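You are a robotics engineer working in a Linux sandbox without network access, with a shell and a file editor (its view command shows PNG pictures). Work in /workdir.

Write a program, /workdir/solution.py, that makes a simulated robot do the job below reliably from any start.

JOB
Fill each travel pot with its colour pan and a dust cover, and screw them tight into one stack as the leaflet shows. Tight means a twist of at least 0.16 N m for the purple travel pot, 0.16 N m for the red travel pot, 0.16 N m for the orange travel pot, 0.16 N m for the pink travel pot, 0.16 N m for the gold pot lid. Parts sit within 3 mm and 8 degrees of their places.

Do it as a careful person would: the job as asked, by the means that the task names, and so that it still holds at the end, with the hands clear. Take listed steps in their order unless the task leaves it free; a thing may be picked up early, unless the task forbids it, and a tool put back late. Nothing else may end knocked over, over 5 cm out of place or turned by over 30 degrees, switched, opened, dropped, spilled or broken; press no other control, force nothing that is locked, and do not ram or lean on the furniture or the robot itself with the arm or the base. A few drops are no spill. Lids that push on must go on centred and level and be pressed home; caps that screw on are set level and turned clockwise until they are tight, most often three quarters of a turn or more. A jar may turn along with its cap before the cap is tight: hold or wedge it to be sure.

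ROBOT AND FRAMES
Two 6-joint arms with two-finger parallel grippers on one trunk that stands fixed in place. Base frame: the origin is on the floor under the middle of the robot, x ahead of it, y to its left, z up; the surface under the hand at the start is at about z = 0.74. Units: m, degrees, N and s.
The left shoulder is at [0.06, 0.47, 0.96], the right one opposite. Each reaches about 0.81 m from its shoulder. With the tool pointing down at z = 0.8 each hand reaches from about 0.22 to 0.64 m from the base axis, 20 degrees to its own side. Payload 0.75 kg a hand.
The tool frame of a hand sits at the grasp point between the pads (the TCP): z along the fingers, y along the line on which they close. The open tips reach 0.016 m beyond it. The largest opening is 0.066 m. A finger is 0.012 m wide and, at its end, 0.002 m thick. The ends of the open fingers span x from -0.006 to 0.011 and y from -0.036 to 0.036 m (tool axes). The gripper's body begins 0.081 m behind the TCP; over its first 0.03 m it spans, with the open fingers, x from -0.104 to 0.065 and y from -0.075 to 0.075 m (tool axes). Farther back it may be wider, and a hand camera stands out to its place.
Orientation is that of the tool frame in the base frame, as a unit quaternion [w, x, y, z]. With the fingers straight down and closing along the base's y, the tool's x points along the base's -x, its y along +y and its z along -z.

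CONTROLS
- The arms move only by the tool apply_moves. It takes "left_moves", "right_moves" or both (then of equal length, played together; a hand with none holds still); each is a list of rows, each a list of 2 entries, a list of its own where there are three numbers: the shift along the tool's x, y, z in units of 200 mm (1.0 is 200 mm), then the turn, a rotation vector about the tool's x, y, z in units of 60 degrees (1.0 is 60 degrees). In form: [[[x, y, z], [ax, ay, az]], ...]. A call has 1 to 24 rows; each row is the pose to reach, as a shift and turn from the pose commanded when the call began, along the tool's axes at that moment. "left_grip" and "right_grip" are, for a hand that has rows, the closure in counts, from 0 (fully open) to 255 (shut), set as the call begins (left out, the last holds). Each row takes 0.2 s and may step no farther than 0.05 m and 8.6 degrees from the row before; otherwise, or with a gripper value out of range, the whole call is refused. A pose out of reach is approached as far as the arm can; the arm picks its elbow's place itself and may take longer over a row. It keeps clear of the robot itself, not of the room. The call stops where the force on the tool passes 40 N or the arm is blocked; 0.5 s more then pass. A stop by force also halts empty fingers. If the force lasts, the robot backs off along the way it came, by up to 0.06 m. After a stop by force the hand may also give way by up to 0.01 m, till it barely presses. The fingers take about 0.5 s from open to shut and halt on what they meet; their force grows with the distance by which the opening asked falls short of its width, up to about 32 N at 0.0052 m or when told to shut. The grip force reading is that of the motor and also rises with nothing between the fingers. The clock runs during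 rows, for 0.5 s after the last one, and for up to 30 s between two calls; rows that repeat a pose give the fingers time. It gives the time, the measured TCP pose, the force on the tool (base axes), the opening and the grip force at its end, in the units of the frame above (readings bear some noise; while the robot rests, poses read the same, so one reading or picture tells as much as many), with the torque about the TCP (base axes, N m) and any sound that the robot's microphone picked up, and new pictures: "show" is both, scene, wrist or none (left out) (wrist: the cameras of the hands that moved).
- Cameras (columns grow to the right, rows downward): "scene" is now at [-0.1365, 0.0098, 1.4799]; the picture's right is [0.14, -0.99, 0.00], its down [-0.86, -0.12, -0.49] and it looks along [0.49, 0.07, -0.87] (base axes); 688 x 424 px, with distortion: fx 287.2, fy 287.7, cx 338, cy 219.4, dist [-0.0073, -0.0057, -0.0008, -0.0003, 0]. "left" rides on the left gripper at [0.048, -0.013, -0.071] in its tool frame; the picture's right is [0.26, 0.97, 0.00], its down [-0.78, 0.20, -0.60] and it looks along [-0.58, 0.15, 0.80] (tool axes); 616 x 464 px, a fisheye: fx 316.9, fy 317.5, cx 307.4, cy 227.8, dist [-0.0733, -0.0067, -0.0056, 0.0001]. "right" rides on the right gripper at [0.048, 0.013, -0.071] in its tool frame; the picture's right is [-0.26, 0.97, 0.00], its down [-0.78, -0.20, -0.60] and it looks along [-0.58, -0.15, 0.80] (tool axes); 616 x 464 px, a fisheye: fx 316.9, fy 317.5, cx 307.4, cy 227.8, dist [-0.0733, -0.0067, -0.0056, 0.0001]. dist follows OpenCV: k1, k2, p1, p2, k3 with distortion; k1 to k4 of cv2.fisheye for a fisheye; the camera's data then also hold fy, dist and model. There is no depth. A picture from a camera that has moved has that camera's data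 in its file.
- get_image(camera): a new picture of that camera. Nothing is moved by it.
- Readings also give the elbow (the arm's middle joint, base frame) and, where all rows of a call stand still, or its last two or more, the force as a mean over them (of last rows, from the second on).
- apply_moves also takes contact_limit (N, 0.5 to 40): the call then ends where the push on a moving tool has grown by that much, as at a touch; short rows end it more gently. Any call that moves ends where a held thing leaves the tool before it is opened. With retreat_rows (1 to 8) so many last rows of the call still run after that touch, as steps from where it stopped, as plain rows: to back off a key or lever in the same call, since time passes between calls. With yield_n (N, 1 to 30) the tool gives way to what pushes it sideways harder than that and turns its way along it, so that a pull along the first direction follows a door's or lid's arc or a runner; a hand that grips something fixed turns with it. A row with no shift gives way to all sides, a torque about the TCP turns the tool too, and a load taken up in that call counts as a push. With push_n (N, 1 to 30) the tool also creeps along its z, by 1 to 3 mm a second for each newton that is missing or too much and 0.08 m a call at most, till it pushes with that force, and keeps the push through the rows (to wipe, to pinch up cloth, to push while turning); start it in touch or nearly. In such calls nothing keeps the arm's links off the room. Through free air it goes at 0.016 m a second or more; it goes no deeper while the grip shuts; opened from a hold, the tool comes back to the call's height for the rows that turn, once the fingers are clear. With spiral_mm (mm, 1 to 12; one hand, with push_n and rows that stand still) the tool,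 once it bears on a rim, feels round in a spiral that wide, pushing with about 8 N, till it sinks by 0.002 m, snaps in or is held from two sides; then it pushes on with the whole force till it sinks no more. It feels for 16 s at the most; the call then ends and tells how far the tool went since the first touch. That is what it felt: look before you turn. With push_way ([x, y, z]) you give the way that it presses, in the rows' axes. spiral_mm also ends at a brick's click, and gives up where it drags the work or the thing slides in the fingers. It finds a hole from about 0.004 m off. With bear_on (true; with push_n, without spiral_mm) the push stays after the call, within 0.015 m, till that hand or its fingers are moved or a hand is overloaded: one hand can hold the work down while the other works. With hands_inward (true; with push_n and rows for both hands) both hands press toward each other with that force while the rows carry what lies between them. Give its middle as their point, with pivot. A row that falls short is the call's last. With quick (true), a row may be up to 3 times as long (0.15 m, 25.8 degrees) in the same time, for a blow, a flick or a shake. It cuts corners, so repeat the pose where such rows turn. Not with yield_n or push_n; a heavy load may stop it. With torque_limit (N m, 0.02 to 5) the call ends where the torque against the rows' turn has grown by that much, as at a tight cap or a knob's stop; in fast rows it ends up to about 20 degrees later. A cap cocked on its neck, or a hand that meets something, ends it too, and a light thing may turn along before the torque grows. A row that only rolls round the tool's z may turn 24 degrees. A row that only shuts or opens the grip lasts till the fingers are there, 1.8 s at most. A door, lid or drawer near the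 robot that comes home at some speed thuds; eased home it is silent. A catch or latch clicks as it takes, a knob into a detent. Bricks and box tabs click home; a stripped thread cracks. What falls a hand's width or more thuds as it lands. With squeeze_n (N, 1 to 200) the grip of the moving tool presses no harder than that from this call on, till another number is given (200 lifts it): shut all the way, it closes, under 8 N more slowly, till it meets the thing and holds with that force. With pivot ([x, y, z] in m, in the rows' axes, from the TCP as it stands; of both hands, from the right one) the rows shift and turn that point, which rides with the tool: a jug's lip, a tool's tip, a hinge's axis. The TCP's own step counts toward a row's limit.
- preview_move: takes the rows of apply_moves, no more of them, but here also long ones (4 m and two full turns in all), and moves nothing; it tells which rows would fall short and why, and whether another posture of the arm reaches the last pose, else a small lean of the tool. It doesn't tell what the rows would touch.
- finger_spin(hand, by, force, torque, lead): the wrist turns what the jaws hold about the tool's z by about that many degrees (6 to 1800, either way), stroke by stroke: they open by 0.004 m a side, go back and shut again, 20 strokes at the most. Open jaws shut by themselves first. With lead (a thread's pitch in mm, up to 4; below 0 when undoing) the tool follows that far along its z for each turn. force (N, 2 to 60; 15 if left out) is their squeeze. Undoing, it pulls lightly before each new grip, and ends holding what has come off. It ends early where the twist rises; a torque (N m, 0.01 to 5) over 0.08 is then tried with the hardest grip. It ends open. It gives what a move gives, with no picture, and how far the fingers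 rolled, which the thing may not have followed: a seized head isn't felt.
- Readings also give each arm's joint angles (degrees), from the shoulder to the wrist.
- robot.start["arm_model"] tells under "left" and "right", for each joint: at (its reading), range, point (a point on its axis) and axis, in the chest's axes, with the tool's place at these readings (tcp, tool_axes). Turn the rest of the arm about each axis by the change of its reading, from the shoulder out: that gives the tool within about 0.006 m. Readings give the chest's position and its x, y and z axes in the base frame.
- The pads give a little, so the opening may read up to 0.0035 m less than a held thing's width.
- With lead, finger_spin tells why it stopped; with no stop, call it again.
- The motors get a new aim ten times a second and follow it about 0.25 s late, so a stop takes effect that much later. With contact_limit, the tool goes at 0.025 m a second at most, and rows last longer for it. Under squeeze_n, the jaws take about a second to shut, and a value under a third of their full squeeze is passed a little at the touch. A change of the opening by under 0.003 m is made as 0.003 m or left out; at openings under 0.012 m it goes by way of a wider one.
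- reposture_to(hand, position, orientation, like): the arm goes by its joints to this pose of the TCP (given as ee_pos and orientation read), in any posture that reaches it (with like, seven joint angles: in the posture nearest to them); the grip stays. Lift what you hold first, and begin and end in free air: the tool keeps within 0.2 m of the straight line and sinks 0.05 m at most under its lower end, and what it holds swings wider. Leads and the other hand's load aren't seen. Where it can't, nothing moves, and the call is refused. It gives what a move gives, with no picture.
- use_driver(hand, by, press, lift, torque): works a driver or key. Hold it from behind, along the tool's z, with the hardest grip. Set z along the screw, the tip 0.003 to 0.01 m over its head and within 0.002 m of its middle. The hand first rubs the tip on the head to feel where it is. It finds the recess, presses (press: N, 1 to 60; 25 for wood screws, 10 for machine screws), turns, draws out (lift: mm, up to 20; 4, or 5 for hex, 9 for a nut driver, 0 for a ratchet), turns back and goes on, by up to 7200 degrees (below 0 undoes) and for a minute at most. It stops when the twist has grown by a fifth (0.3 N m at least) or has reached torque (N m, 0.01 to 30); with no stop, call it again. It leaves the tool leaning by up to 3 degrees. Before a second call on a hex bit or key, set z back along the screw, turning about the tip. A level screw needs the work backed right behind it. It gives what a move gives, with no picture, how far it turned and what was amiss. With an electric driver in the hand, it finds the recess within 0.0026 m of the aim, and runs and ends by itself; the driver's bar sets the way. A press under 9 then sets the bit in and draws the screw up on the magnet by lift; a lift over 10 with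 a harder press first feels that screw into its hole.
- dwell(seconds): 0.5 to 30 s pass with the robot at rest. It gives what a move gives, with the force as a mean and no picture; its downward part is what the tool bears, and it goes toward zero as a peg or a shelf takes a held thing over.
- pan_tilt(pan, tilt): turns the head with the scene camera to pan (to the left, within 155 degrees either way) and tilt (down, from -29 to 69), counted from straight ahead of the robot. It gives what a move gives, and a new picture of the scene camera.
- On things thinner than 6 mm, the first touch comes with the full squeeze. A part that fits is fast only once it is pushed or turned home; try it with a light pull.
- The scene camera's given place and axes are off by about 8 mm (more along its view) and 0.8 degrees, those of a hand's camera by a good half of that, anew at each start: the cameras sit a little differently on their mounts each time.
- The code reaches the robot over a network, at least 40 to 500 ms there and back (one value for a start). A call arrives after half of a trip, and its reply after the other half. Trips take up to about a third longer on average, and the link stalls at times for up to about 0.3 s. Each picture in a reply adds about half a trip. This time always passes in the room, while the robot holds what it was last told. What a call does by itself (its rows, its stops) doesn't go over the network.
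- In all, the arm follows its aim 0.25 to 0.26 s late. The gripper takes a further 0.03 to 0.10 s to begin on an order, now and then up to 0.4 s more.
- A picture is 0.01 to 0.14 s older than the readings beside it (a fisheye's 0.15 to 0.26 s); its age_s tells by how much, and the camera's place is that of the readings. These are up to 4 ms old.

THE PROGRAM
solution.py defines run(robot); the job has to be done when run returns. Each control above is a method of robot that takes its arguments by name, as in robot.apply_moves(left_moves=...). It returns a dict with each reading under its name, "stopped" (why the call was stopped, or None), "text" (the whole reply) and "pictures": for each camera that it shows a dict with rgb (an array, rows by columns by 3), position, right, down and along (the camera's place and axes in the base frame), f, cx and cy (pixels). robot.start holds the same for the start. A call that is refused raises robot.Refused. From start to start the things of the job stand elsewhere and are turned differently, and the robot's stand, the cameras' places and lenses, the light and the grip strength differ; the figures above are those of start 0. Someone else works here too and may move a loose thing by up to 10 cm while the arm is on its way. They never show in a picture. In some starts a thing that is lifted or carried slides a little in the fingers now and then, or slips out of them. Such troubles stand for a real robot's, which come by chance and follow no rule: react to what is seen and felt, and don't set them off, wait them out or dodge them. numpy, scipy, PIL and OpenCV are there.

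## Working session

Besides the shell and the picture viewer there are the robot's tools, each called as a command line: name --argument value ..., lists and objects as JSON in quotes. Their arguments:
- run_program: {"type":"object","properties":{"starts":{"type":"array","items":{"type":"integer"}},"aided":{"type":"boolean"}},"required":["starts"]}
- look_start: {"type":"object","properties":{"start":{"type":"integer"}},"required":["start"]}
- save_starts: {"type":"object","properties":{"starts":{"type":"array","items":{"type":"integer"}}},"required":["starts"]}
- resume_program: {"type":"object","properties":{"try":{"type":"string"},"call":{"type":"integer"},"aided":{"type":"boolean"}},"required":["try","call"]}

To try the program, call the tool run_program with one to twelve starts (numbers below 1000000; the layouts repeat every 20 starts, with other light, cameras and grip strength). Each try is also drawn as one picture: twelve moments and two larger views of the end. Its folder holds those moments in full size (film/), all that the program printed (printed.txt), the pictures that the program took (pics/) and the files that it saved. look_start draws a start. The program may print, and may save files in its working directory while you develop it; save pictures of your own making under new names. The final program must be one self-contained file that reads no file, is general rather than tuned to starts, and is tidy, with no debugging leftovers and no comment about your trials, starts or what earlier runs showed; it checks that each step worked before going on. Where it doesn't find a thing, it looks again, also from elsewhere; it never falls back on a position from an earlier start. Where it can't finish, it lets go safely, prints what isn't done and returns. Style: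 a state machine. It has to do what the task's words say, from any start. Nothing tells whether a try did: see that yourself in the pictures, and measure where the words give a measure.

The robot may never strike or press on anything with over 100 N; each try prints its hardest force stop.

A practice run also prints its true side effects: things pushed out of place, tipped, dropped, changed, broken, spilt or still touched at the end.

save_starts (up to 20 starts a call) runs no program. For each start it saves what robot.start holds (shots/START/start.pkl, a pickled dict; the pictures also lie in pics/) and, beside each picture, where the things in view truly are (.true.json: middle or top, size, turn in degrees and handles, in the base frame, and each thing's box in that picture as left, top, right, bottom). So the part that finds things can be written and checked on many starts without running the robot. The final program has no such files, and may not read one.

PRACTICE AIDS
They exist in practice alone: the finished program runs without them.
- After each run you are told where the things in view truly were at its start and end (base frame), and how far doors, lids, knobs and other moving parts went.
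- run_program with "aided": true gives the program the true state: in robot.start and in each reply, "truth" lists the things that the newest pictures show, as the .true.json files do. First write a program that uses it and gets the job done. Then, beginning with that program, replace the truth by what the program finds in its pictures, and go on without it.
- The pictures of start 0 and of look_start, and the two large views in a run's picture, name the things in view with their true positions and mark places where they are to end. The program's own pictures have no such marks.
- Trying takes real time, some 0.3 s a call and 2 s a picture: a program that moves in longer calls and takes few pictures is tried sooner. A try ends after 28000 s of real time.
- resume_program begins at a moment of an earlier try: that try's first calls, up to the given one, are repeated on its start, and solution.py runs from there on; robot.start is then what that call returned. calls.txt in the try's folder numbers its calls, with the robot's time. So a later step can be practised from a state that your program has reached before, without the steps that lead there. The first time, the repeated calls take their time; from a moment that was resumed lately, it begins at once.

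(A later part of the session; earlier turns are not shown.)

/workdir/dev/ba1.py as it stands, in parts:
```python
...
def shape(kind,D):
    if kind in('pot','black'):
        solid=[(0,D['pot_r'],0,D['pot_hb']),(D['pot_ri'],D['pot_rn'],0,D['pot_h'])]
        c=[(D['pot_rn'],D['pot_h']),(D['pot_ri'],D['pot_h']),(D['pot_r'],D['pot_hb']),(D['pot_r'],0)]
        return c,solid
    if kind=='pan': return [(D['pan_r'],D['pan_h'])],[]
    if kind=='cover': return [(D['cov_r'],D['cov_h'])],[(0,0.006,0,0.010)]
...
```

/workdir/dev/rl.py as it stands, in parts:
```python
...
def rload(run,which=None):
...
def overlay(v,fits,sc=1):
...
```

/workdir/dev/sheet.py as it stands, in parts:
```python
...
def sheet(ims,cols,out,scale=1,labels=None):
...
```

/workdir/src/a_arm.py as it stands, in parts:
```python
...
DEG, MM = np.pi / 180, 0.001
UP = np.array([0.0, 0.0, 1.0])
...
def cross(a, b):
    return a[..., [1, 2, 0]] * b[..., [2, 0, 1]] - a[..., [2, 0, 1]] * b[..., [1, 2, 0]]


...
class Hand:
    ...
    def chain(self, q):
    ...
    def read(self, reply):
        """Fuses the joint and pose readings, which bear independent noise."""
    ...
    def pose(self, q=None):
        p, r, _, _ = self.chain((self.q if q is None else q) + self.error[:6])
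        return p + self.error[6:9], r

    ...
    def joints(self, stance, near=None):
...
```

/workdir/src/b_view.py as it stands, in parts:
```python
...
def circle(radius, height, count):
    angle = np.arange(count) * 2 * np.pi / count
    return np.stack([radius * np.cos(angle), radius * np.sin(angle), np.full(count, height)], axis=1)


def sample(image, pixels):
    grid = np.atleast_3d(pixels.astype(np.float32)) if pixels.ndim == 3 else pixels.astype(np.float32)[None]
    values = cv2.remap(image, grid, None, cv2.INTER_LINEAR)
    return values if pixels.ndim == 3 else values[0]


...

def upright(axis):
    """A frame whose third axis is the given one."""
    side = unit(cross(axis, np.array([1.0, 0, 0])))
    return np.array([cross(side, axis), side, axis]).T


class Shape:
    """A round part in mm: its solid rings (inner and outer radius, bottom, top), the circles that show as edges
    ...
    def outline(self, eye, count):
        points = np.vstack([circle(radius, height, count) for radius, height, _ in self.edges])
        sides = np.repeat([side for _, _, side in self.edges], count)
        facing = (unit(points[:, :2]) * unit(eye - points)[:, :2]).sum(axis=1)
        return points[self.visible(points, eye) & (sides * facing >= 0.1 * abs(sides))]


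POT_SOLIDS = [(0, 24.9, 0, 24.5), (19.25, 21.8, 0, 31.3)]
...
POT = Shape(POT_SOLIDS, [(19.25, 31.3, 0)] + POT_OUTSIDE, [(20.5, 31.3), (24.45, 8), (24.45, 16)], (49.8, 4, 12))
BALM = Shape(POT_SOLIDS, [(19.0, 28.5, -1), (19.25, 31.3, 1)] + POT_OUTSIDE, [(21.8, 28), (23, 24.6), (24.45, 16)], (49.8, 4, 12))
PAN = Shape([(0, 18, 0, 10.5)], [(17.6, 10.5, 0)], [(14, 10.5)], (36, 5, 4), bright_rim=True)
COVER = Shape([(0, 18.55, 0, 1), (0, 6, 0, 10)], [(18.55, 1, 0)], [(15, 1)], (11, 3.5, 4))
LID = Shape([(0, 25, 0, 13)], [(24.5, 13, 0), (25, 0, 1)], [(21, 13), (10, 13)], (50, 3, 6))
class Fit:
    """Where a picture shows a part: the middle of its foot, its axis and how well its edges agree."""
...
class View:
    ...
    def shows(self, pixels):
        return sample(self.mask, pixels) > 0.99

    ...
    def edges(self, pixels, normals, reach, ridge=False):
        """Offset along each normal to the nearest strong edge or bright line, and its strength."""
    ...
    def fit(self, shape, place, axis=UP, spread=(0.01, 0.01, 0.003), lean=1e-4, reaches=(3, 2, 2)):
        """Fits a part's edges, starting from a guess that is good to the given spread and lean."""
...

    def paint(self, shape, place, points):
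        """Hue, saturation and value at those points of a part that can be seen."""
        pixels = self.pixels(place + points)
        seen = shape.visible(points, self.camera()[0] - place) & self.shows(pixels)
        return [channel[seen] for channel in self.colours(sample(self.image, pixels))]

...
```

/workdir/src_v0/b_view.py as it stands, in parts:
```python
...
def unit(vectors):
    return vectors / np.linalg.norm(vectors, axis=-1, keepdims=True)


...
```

View /workdir/view/a.png

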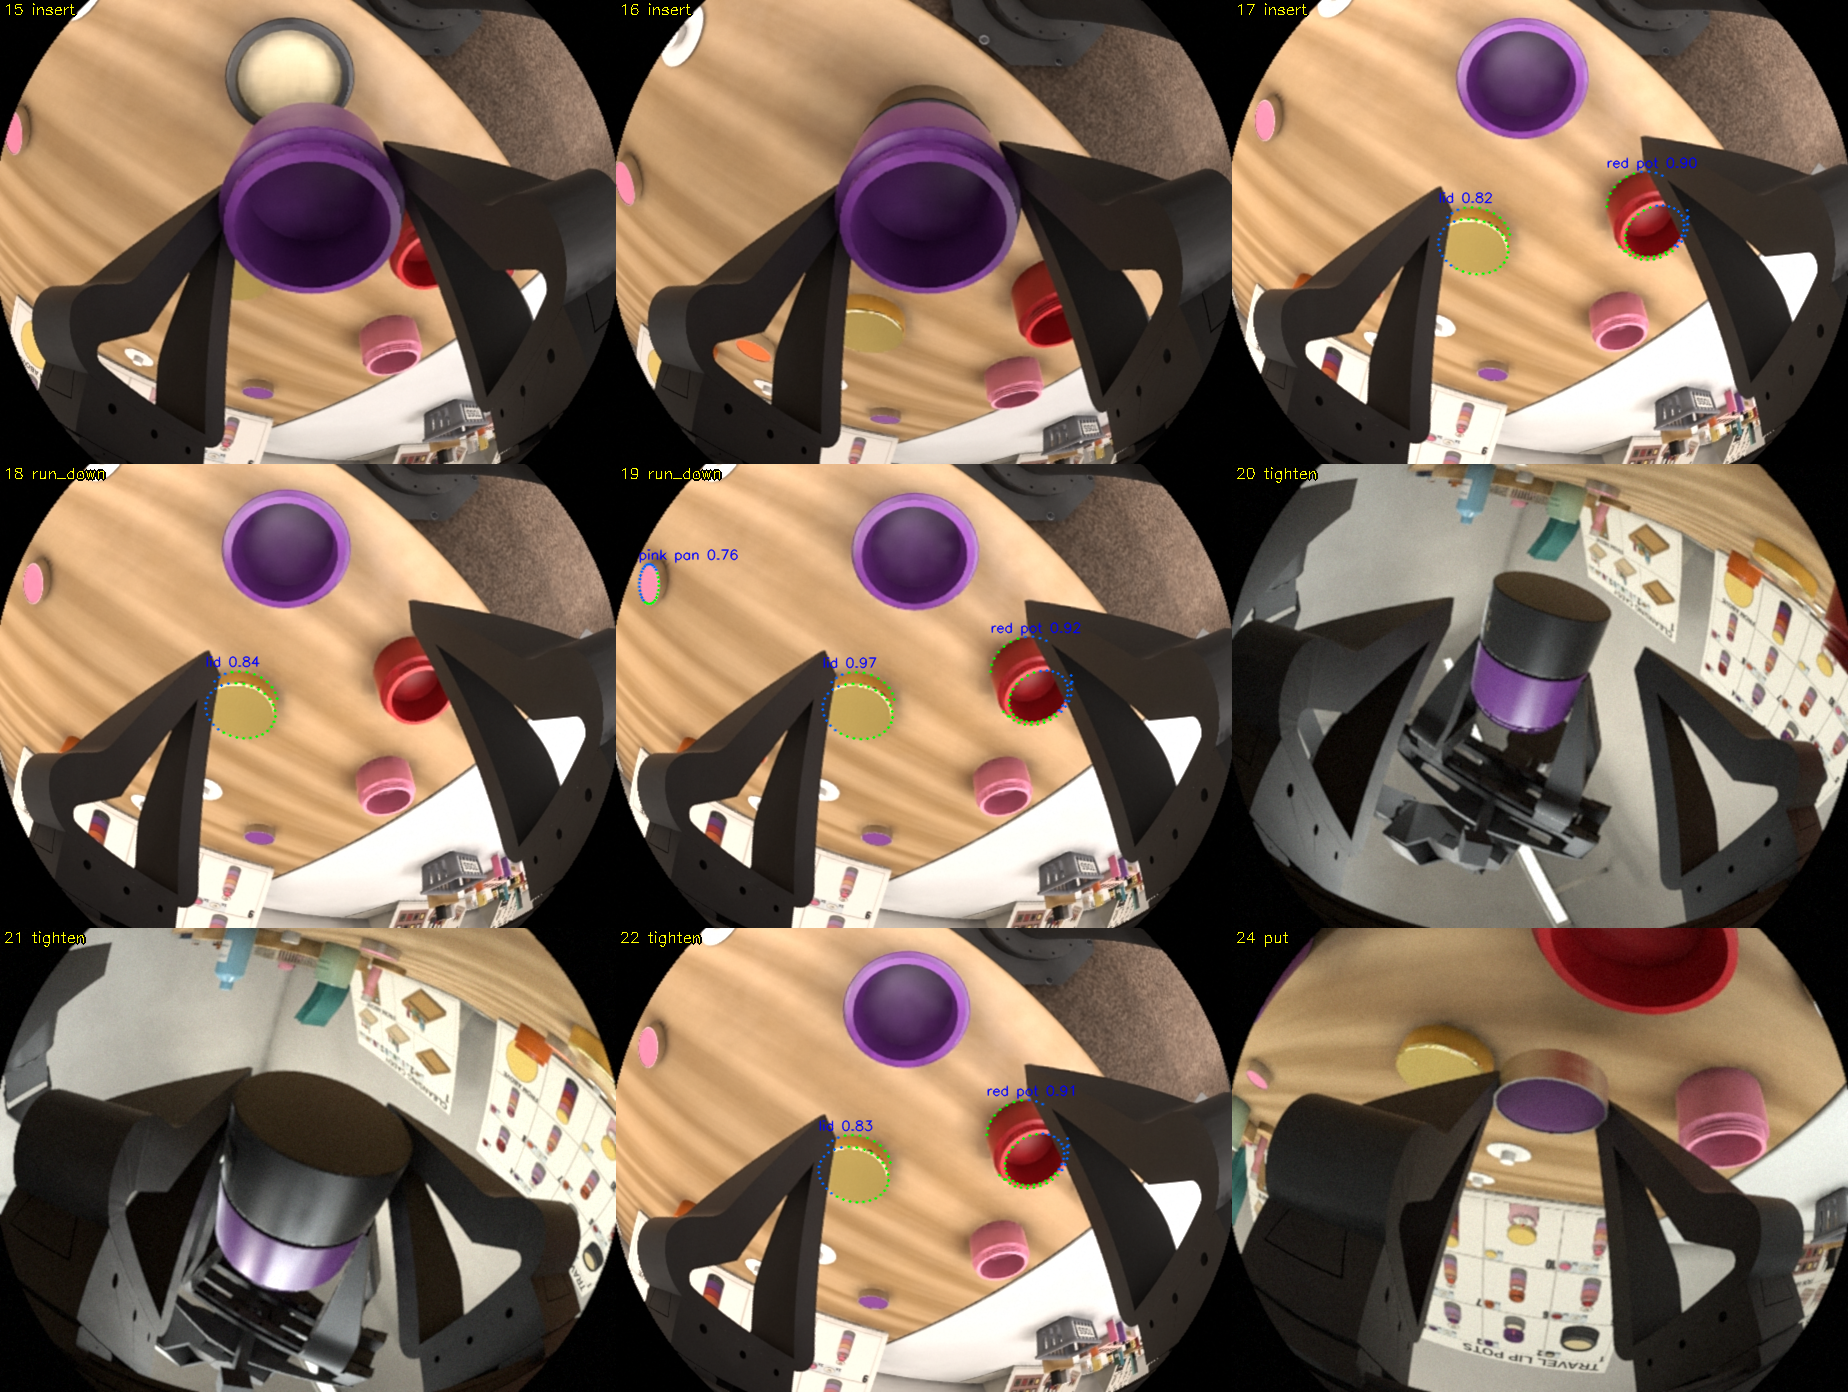

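```bash
cd /workdir && ls -l --time-style=full-iso runs/019_start1/pics/*.png | awk '{print substr($7,1,8), $9}' | sed 's/runs.019_start1.pics.//' | tr '\n' ' '; echo; ls -l --time-style=full-iso runs/018_start1/solution.py runs/018_start1/log.pkl runs/017_start*/log.pkl runs/017_start0/solution.py| awk '{print substr($7,1,8), $9}' | tr '\n' ' '; grep -n 'view' -B2 runs/019_start1/trace.txt | grep '#' | awk '{print $2,$3}' | tr '\n' ' '
```

```text
00:00:00 000_left.png 00:00:00 000_right.png 00:00:00 000_scene.png 00:00:00 003_left.png 00:00:00 005_left.png 00:00:00 006_left.png 00:00:00 008_left.png 00:00:00 009_left.png 00:00:00 013_left.png 00:00:00 018_right.png 00:00:00 019_right.png 00:00:00 021_right.png 00:00:00 022_right.png 00:00:00 024_right.png 00:00:00 028_right.png 00:00:00 032_right.png 00:00:00 037_right.png 00:00:00 041_right.png 00:00:00 045_right.png 00:00:00 068_right.png 00:00:00 087_right.png 00:00:00 098_left.png 00:00:00 102_left.png 00:00:00 129_right.png 00:00:00 132_left.png 00:00:00 142_left.png 00:00:00 148_right.png 00:00:00 154_right.png 00:00:00 159_right.png 00:00:00 162_right.png 00:00:00 164_right.png 00:00:00 168_right.png 00:00:00 170_right.png 00:00:00 173_right.png 00:00:00 175_right.png 00:00:00 179_right.png 00:00:00 184_right.png 00:00:00 188_right.png 00:00:00 206_right.png 00:00:00 223_right.png 00:00:00 232_left.png 00:00:00 234_left.png 00:00:00 260_right.png 00:00:00 263_left.png 00:00:00 268_left.png 00:00:00 273_right.png 00:00:00 282_right.png 00:00:00 289_right.png 00:00:00 292_right.png 00:00:00 293_right.png 00:00:00 302_right.png 00:00:00 309_right.png 00:00:00 312_right.png 00:00:00 313_right.png 00:00:00 318_right.png 00:00:00 322_right.png 00:00:00 326_right.png 00:00:00 331_right.png 00:00:00 335_right.png 00:00:00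 350_right.png 
07:03:19 runs/017_start0/log.pkl 07:01:18 runs/017_start0/solution.py 07:02:41 runs/017_start1/log.pkl 07:02:47 runs/017_start2/log.pkl 07:02:46 runs/017_start3/log.pkl 07:03:53 runs/017_start4/log.pkl 07:02:37 runs/017_start5/log.pkl 07:03:18 runs/017_start6/log.pkl 07:03:17 runs/017_start7/log.pkl 07:03:56 runs/017_start8/log.pkl 07:03:16 runs/017_start9/log.pkl 07:35:22 runs/018_start1/log.pkl 07:33:39 runs/018_start1/solution.py #3 7.3 #4 9.8 #5 12.5 #6 16.4 #7 21.5 #9 32.0 #12 42.7 #13 45.2 #14 47.9 #15 52.0 #16 57.1 #18 67.6 #20 83.0 #24 91.1 #27 96.2 #30 100.9 #47 151.8 #62 199.5 #71 220.8 #74 225.8 #99 265.2 #101 274.2 #110 290.3 #115 304.7 #120 315.8 #125 323.7 #128 329.3 #129 332.0 #133 339.9 #135 343.6 #138 348.4 #139 350.7 #143 358.6 #148 366.7 #151 372.0 #167 421.3 #182 469.8 #190 489.2 #192 492.5 #217 532.1 #219 540.4 #224 549.3 #229 563.9 #237 577.8 #244 588.6 #247 593.3 #248 596.4 #256 611.0 #263 622.0 #266 627.0 #267 630.5 #271 637.9 #275 645.3 #279 654.7 #284 662.6 #287 667.6 #301 713.8 
```

```bash
cd /workdir && awk '/^INSERT 2/{f=1} /^FETCH 3/{f=0} f' runs/019_start1/trace.txt | cut -c1-150 | sed 's/  */ /g'; cat > dev/t2.py <<'EOF'
exec(open('dev/rl.py').read())
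ks=[15,26,28,30,31,32,34,22]
H,V=rload('019',ks); ims=[]
for k in ks:
    v=V[k]; im=overlay(v,[],2.6)[:int(2.6*200),int(2.6*205):int(2.6*385)] if k!=31 else overlay(v,[],2.6)[int(2.6*80):int(2.6*280),int(2.6*215):int(2.6*395)]
    ims.append(np.uint8(255*(im/255)**0.8))
sheet(ims,4,'view/a.png',1,ks)
EOF
python3 dev/t2.py
```

```text
INSERT 2 
 #133 339.9 r st [356.44 -84.33 839.85 -0.06 -0.06] w 10.2 F [-1.0, -2.5, -1.7] M [-0.03, 0.1, -0.02] 
 miss [ 0.04 -0.79 0.89 -0.06 -0.06] lag [ 0.03 0.13 -0.07 0.07 -0.11 -0.12]
 view 30 right purple pan [ 333 -111 781] t0 y72 | purple pot [ 334 -110 781] t0 y-34 | cover [352 -88 823] t1 y31
 held: support 0.87 foot [ 0.56 -0.14 20.95] was [ 0.8 0. 20.15] axis [ -0.01 0.34 -57.29] was [ -0.07 -0.04 -57.3 ]
 top: support 0.53 [ 339.18 -107.32 764.68] moved [ 1.03 0.03 -0.82] axis [0. 0.]
 #134 342.0 r st [ 339.84 -106.26 821.09 0.17 -0.09] w 10.2 F [2.2, 1.7, -1.2] M [-0.07, -0.03, 0.03] 
 miss [ 0.17 0.42 -0.04 0.17 -0.09] lag [-0.01 -0.11 0.2 -0.01 -0.17 0.2 ]
 #135 343.6 r st [ 340.69 -105.16 808.98 0.17 0.33] w 10.6 F [1.1, 1.6, 0.5] M [0.14, -0.17, 0.0] 
 miss [1.02 1.52 2.65 0.17 0.33] lag [ 0. 0.16 0.28 -0. -0.12 0.18]
 view 31 right purple pot [ 337 -108 781] t0 y-32 | purple pan [ 336 -109 782] t2 y75 | cover [ 336 -109 793] t3 y29
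 held: support 0.50 foot [ 1.08 0.27 19.05] was [ 0.8 0. 20.15] axis [ -0.26 -0.55 -57.29] was [ -0.07 -0.04 -57.3 ]
 #136 344.7 r st [ 340.69 -105.22 808.97 0.17 0.32] w 18.6 F [2.2, 3.0, -0.9] M [0.02, -0.08, 0.03] 
 #137 346.6 r st [ 339.49 -107.17 838.34 0.05 0.16] w 18.6 F [-1.6, -2.6, -1.6] M [0.18, -0.2, 0.05] 
 miss [-0.17 -0.49 -0.8 0.05 0.16] lag [-0.01 0.08 -0.3 0.1 0.36 -0.02]
 #138 348.4 r st [356.91 -83.92 840.71 -0.03 -0.12] w 66.0 F [-2.3, -1.4, -1.4] M [-0.06, -0.02, 0.04] 
 miss [-0.57 -0.37 -0.09 -0.03 -0.12] lag [-0.03 0.03 -0.07 -0.02 -0.07 -0.02]
 view 32 right purple pan [ 336 -109 781] t0 y75 | purple pot [ 337 -108 781] t0 y-32 | cover [ 336 -109 792] t0 y29
```

View /workdir/view/a.png

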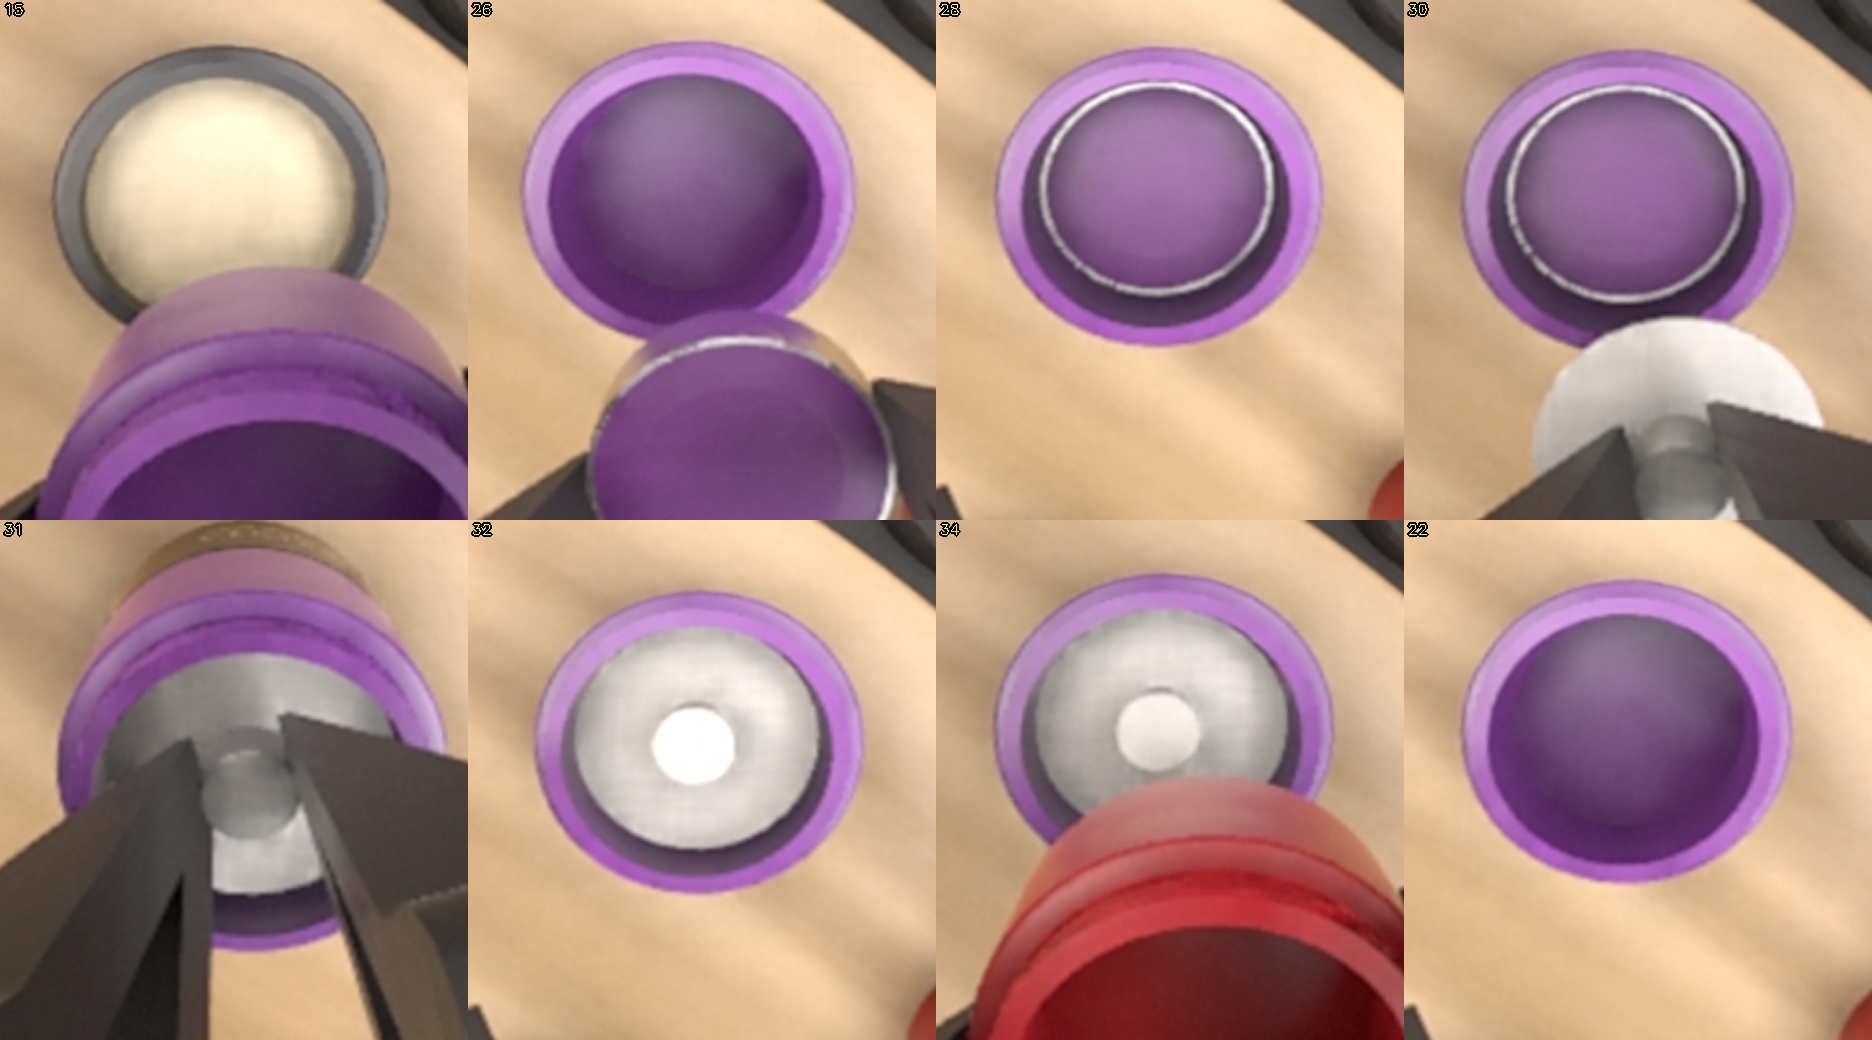

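```bash
cd /workdir && cat > dev/t3.py <<'EOF'
exec(open('dev/rl.py').read())
import re
H,V=rload('019',[20,21])
S=Shape([(0,24.9,0,50)],[(24.9,0,0),(24.9,25,1),(24.9,50,1)],[(1,1)],(50,4,12))
ims=[]
for k,p in ((20,[0.3363,-0.1113,0.8105]),(21,[0.3363,-0.1113,0.8105])):
    v=V[k]; p=np.array(p); f0=Fit(v,S,p,UP,0,np.eye(3))
    f=v.fit(S,p,spread=(0.01,0.01,0.01),lean=0.05,reaches=(12,8,5,3,2,2)); P,R=v.hand.pose(v.q)
    print(k,f.support,1000*(f.place-p),f.axis/DEG,'tool',1000*R.T@(f.place-P),'truth',[t['centre'] for t in v.log['truth'] if 'balm' in t['name']])
    ims+= [overlay(v,[f0],1.5)[100:600,200:750],overlay(v,[f],1.5)[100:600,200:750]]
sheet(ims,4,'view/a.png',0.85)
L=open('runs/019_start1/trace.txt').read().split('\n'); X=[];Y=[]
num=lambda s:np.array([float(x) for x in re.findall(r'-?\d+\.?\d*',s)])
for a,b in zip(L,L[1:]):
    if a.startswith('  #') and ' r st' in a and 'lag' in b:
        st=num(a.split('st')[1].split('w')[0])/[1000,1000,1000,1,1]; F=num(a.split('F')[1].split('M')[0]); M=num(a.split('M')[1])[:3]; lag=num(b.split('lag')[1])
        h=H['right']; q=h.joints(st); p,r,ax,pt=h.chain(q); X.append(lag); Y.append(-(cross(ax,p-pt)@F+ax@M))
X=np.array(X);Y=np.array(Y)
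for j in range(6): print(j,np.polyfit(X[:,j],Y[:,j],1),np.corrcoef(X[:,j],Y[:,j])[0,1].round(2),Y[:,j].std().round(2),X[:,j].std().round(2))
EOF
python3 dev/t3.py
```

```text
20 0.8524590163934426 [-0.74  3.6  -0.5 ] [-0.12 -0.4  57.29] tool [ 8.45  0.65 43.85] truth [[0.33, -0.113, 0.827]]
21 0.794392523364486 [-0.44  3.61  0.03] [-0.09 -0.2  57.3 ] tool [ 9.29 -0.2  -3.7 ] truth [[0.33, -0.112, 0.827]]
0 [ 0.24 -0.02] 0.06 0.26 0.07
1 [ 2.17 -0.43] 0.44 0.89 0.18
2 [ 1.71 -0.14] 0.24 1.41 0.2
3 [0.03 0.03] 0.03 0.11 0.09
4 [1.38 0.08] 0.33 0.78 0.19
5 [0.07 0.01] 0.45 0.04 0.23
```

View /workdir/view/a.png

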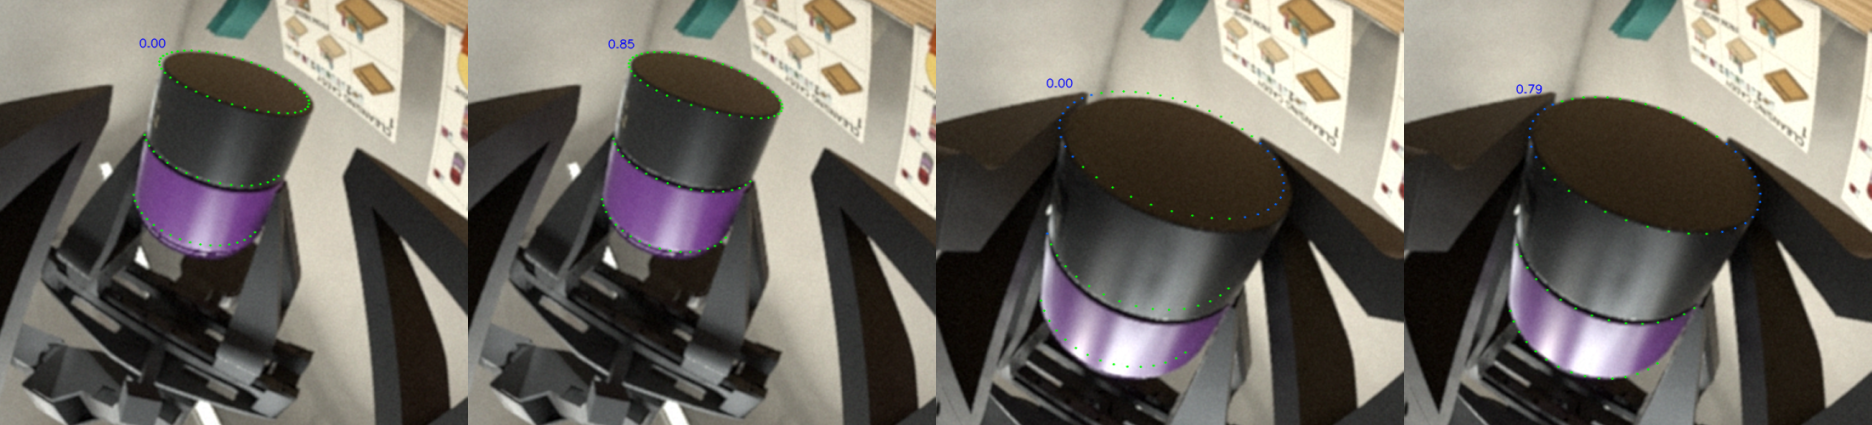

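```bash
cd /workdir && python3 - <<'EOF'
s=open('src/b_view.py').read()
s=s.replace('''PAN = Shape(''','''SHOULDER = Shape(POT_SOLIDS[:1], [(24.9, 24.5, 0)], [(23, 24.6)], (49.8, 4, 12))
PAN = Shape(''')
s=s.replace('''    def paint(self, shape''','''    def search(self, shape, place, shifts, axis=UP):
        """Tries a part at shifted places, and gives the one where its outline lies best on the picture's edges."""
        camera, frame = self.camera(), upright(axis)
        arms = shape.outline(frame.T @ (camera[0] - place), 36) @ frame.T
        normals = 1.5 * self.normals(place + arms, unit(cross(axis, arms)), camera)[1]
        pixels = self.pixels(place + shifts[:, None] + arms, camera)
        outside, inside, shown = sample(self.image, pixels + normals), sample(self.image, pixels - normals), self.shows(pixels)
        if shape.bright_rim:
            contrast = 2 * sample(self.image, pixels).min(axis=2) - outside.min(axis=2) - inside.min(axis=2)
        else:
            contrast = np.linalg.norm(outside - inside, axis=2)
        scores = (np.clip(contrast, 0, 40) * shown).sum(axis=1) / np.maximum(shown.sum(axis=1), 0.6 * len(arms))
        return place + shifts[scores.argmax()]

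    def locate(self, shape, place, span, height_spread=0.0015):
        """Fits an upright part that stands within a span of a place."""
        place = self.search(shape, place, lattice(span, np.eye(3)[0], span, np.eye(3)[1]))
        return self.fit(shape, place, spread=(0.003, 0.003, height_spread), reaches=(3, 2, 2))

    def hide(self, shape, place, axis):
        """Takes a held part out of the picture."""
        points = np.vstack([circle(outer + 0.0015, height, 24) for _, outer, *heights in shape.solids for height in heights])
        cv2.fillConvexPoly(self.mask, cv2.convexHull(np.int32(self.pixels(place + points @ upright(axis).T))), 0)

    def paint(self, shape''')
s=s.replace('''def upright(axis):''','''def lattice(span, way, other_span, other_way, step=0.0008):
    a, b = np.meshgrid(np.arange(-span, span, step), np.arange(-other_span, other_span, step))
    return np.outer(a, way) + np.outer(b, other_way)


def upright(axis):''')
open('src/b_view.py','w').write(s)
EOF
cat > dev/t4.py <<'EOF'
exec(open('dev/rl.py').read())
ks=[15,17,18,19,22,26,28,30,32,34,45,47,49,55]
H,V=rload('019',ks); ims=[]
h=H['right']; print(h.axes[5]@h.tool, 1000*cross(h.axes[5],h.tcp-h.points[5]))
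SH={'pot':POT,'pan':PAN,'cover':COVER,'lid':LID}
for k in ks:
    v=V[k]; L=v.log; n=0 if k==15 else 1; P,R=v.hand.pose(v.q)
    if L['load']:
        sh=SH[L['load'][0].split()[-1]]; v.hide(sh,P+R@L['load'][1],R@L['load'][2])
    t=time.time(); f=v.locate(SHOULDER,L['stack']+UP*(n*0.0255+(0.003 if k in(17,18) else 0)),0.016,0.003); t=time.time()-t
    T=[t_['centre'] for t_ in L['truth'] if ('balm' if k==15 else 'purple travel') in t_['name']]
    s=f'{k} sup {f.support:.2f} {1000*f.place} d {1000*(f.place-T[0]) if T else None} {t:.2f}s'; fits=[f]
    for nm,sh,z in (('pan',PAN,0.010),('cover',COVER,0.021)):
        g=v.locate(sh,f.place+z*UP,0.002,0.003); s+=f' | {nm} {g.support:.2f} {1000*(g.place-f.place)}'
        if g.support>0.5: fits.append(g)
    print(s); ims.append(overlay(v,fits,2)[:400,400:790])
sheet(ims,5,'view/a.png',1,ks)
EOF
python3 dev/t4.py
```

```text
[0. 0. 1.] [ 0.03 -0.06  0.  ]
15 sup 1.00 [ 337.79 -109.95  740.6 ] d [  4.79   3.05 -15.4 ] 0.01s | pan 0.18 [-1.05 -0.14 10.65] | cover 0.61 [ 1.48 -1.06 21.18]
17 sup 0.94 [ 337.46 -109.98  769.95] d [  4.46   3.02 -15.05] 0.01s | pan 0.25 [-2.56 -0.38  9.74] | cover 0.36 [-0.38 -1.03 21.22]
18 sup 0.92 [ 340.33 -109.31  768.24] d [  4.33   3.69 -15.76] 0.01s | pan 0.21 [-1.25 -2.26 10.38] | cover 0.34 [-0.17 -0.93 21.78]
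19 sup 0.90 [ 338.76 -104.96  766.6 ] d [  4.76   3.04 -15.4 ] 0.01s | pan 0.18 [-2.39  0.06 10.97] | cover 0.31 [ 0.08 -0.9  21.65]
22 sup 0.92 [ 338.27 -107.38  766.13] d [  4.27   3.62 -14.87] 0.01s | pan 0.18 [-1.06 -2.59 10.44] | cover 0.36 [-0.23 -1.01 21.5 ]
26 sup 0.84 [ 338.1  -107.35  766.08] d [  4.1    3.65 -14.92] 0.01s | pan 0.22 [-1.89 -2.07 10.18] | cover 0.61 [-0.88 -0.37 15.38]
28 sup 0.86 [ 337.84 -107.39  766.16] d [  3.84   2.61 -14.84] 0.01s | pan 1.00 [-0.44 -0.81  9.6 ] | cover 1.00 [-0.03 -0.64 16.56]
30 sup 0.82 [ 338.28 -107.9   766.06] d [  4.28   2.1  -14.94] 0.01s | pan 1.00 [-0.44 -0.8   9.69] | cover 1.00 [-0.01 -0.61 16.67]
32 sup 0.88 [ 340.89 -104.46  766.19] d [  3.89   3.54 -14.81] 0.01s | pan 0.78 [-0.27 -0.65 11.52] | cover 0.94 [-0.17 -0.59 20.81]
34 sup 0.88 [ 341.13 -104.14  766.  ] d [  4.13   3.86 -15.  ] 0.01s | pan 0.39 [-0.38 -0.31  9.69] | cover 0.92 [-0.23 -0.63 20.98]
45 sup 0.50 [ 342.95 -105.96  773.53] d [16.95  4.04 -7.47] 0.01s | pan 0.08 [ 2.14  1.33 11.04] | cover 0.19 [ 2.5  -1.1  21.44]
47 sup 0.92 [ 330.34 -105.81  765.09] d [  4.34   3.19 -15.91] 0.01s | pan 0.74 [-0.63  0.57 12.17] | cover 0.81 [-1.06  0.43 24.01]
49 sup 0.88 [ 330.64 -106.21  764.72] d [  4.64   2.79 -16.28] 0.01s | pan 0.58 [-0.59  0.56 12.64] | cover 0.83 [-1.07  0.39 24.49]
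55 sup 0.54 [ 335.3  -105.46  765.15] d [  9.3    3.54 -15.85] 0.01s | pan 0.47 [ 2.12 -3.35 16.96] | cover 0.32 [-2.85 -1.43 20.21]
```

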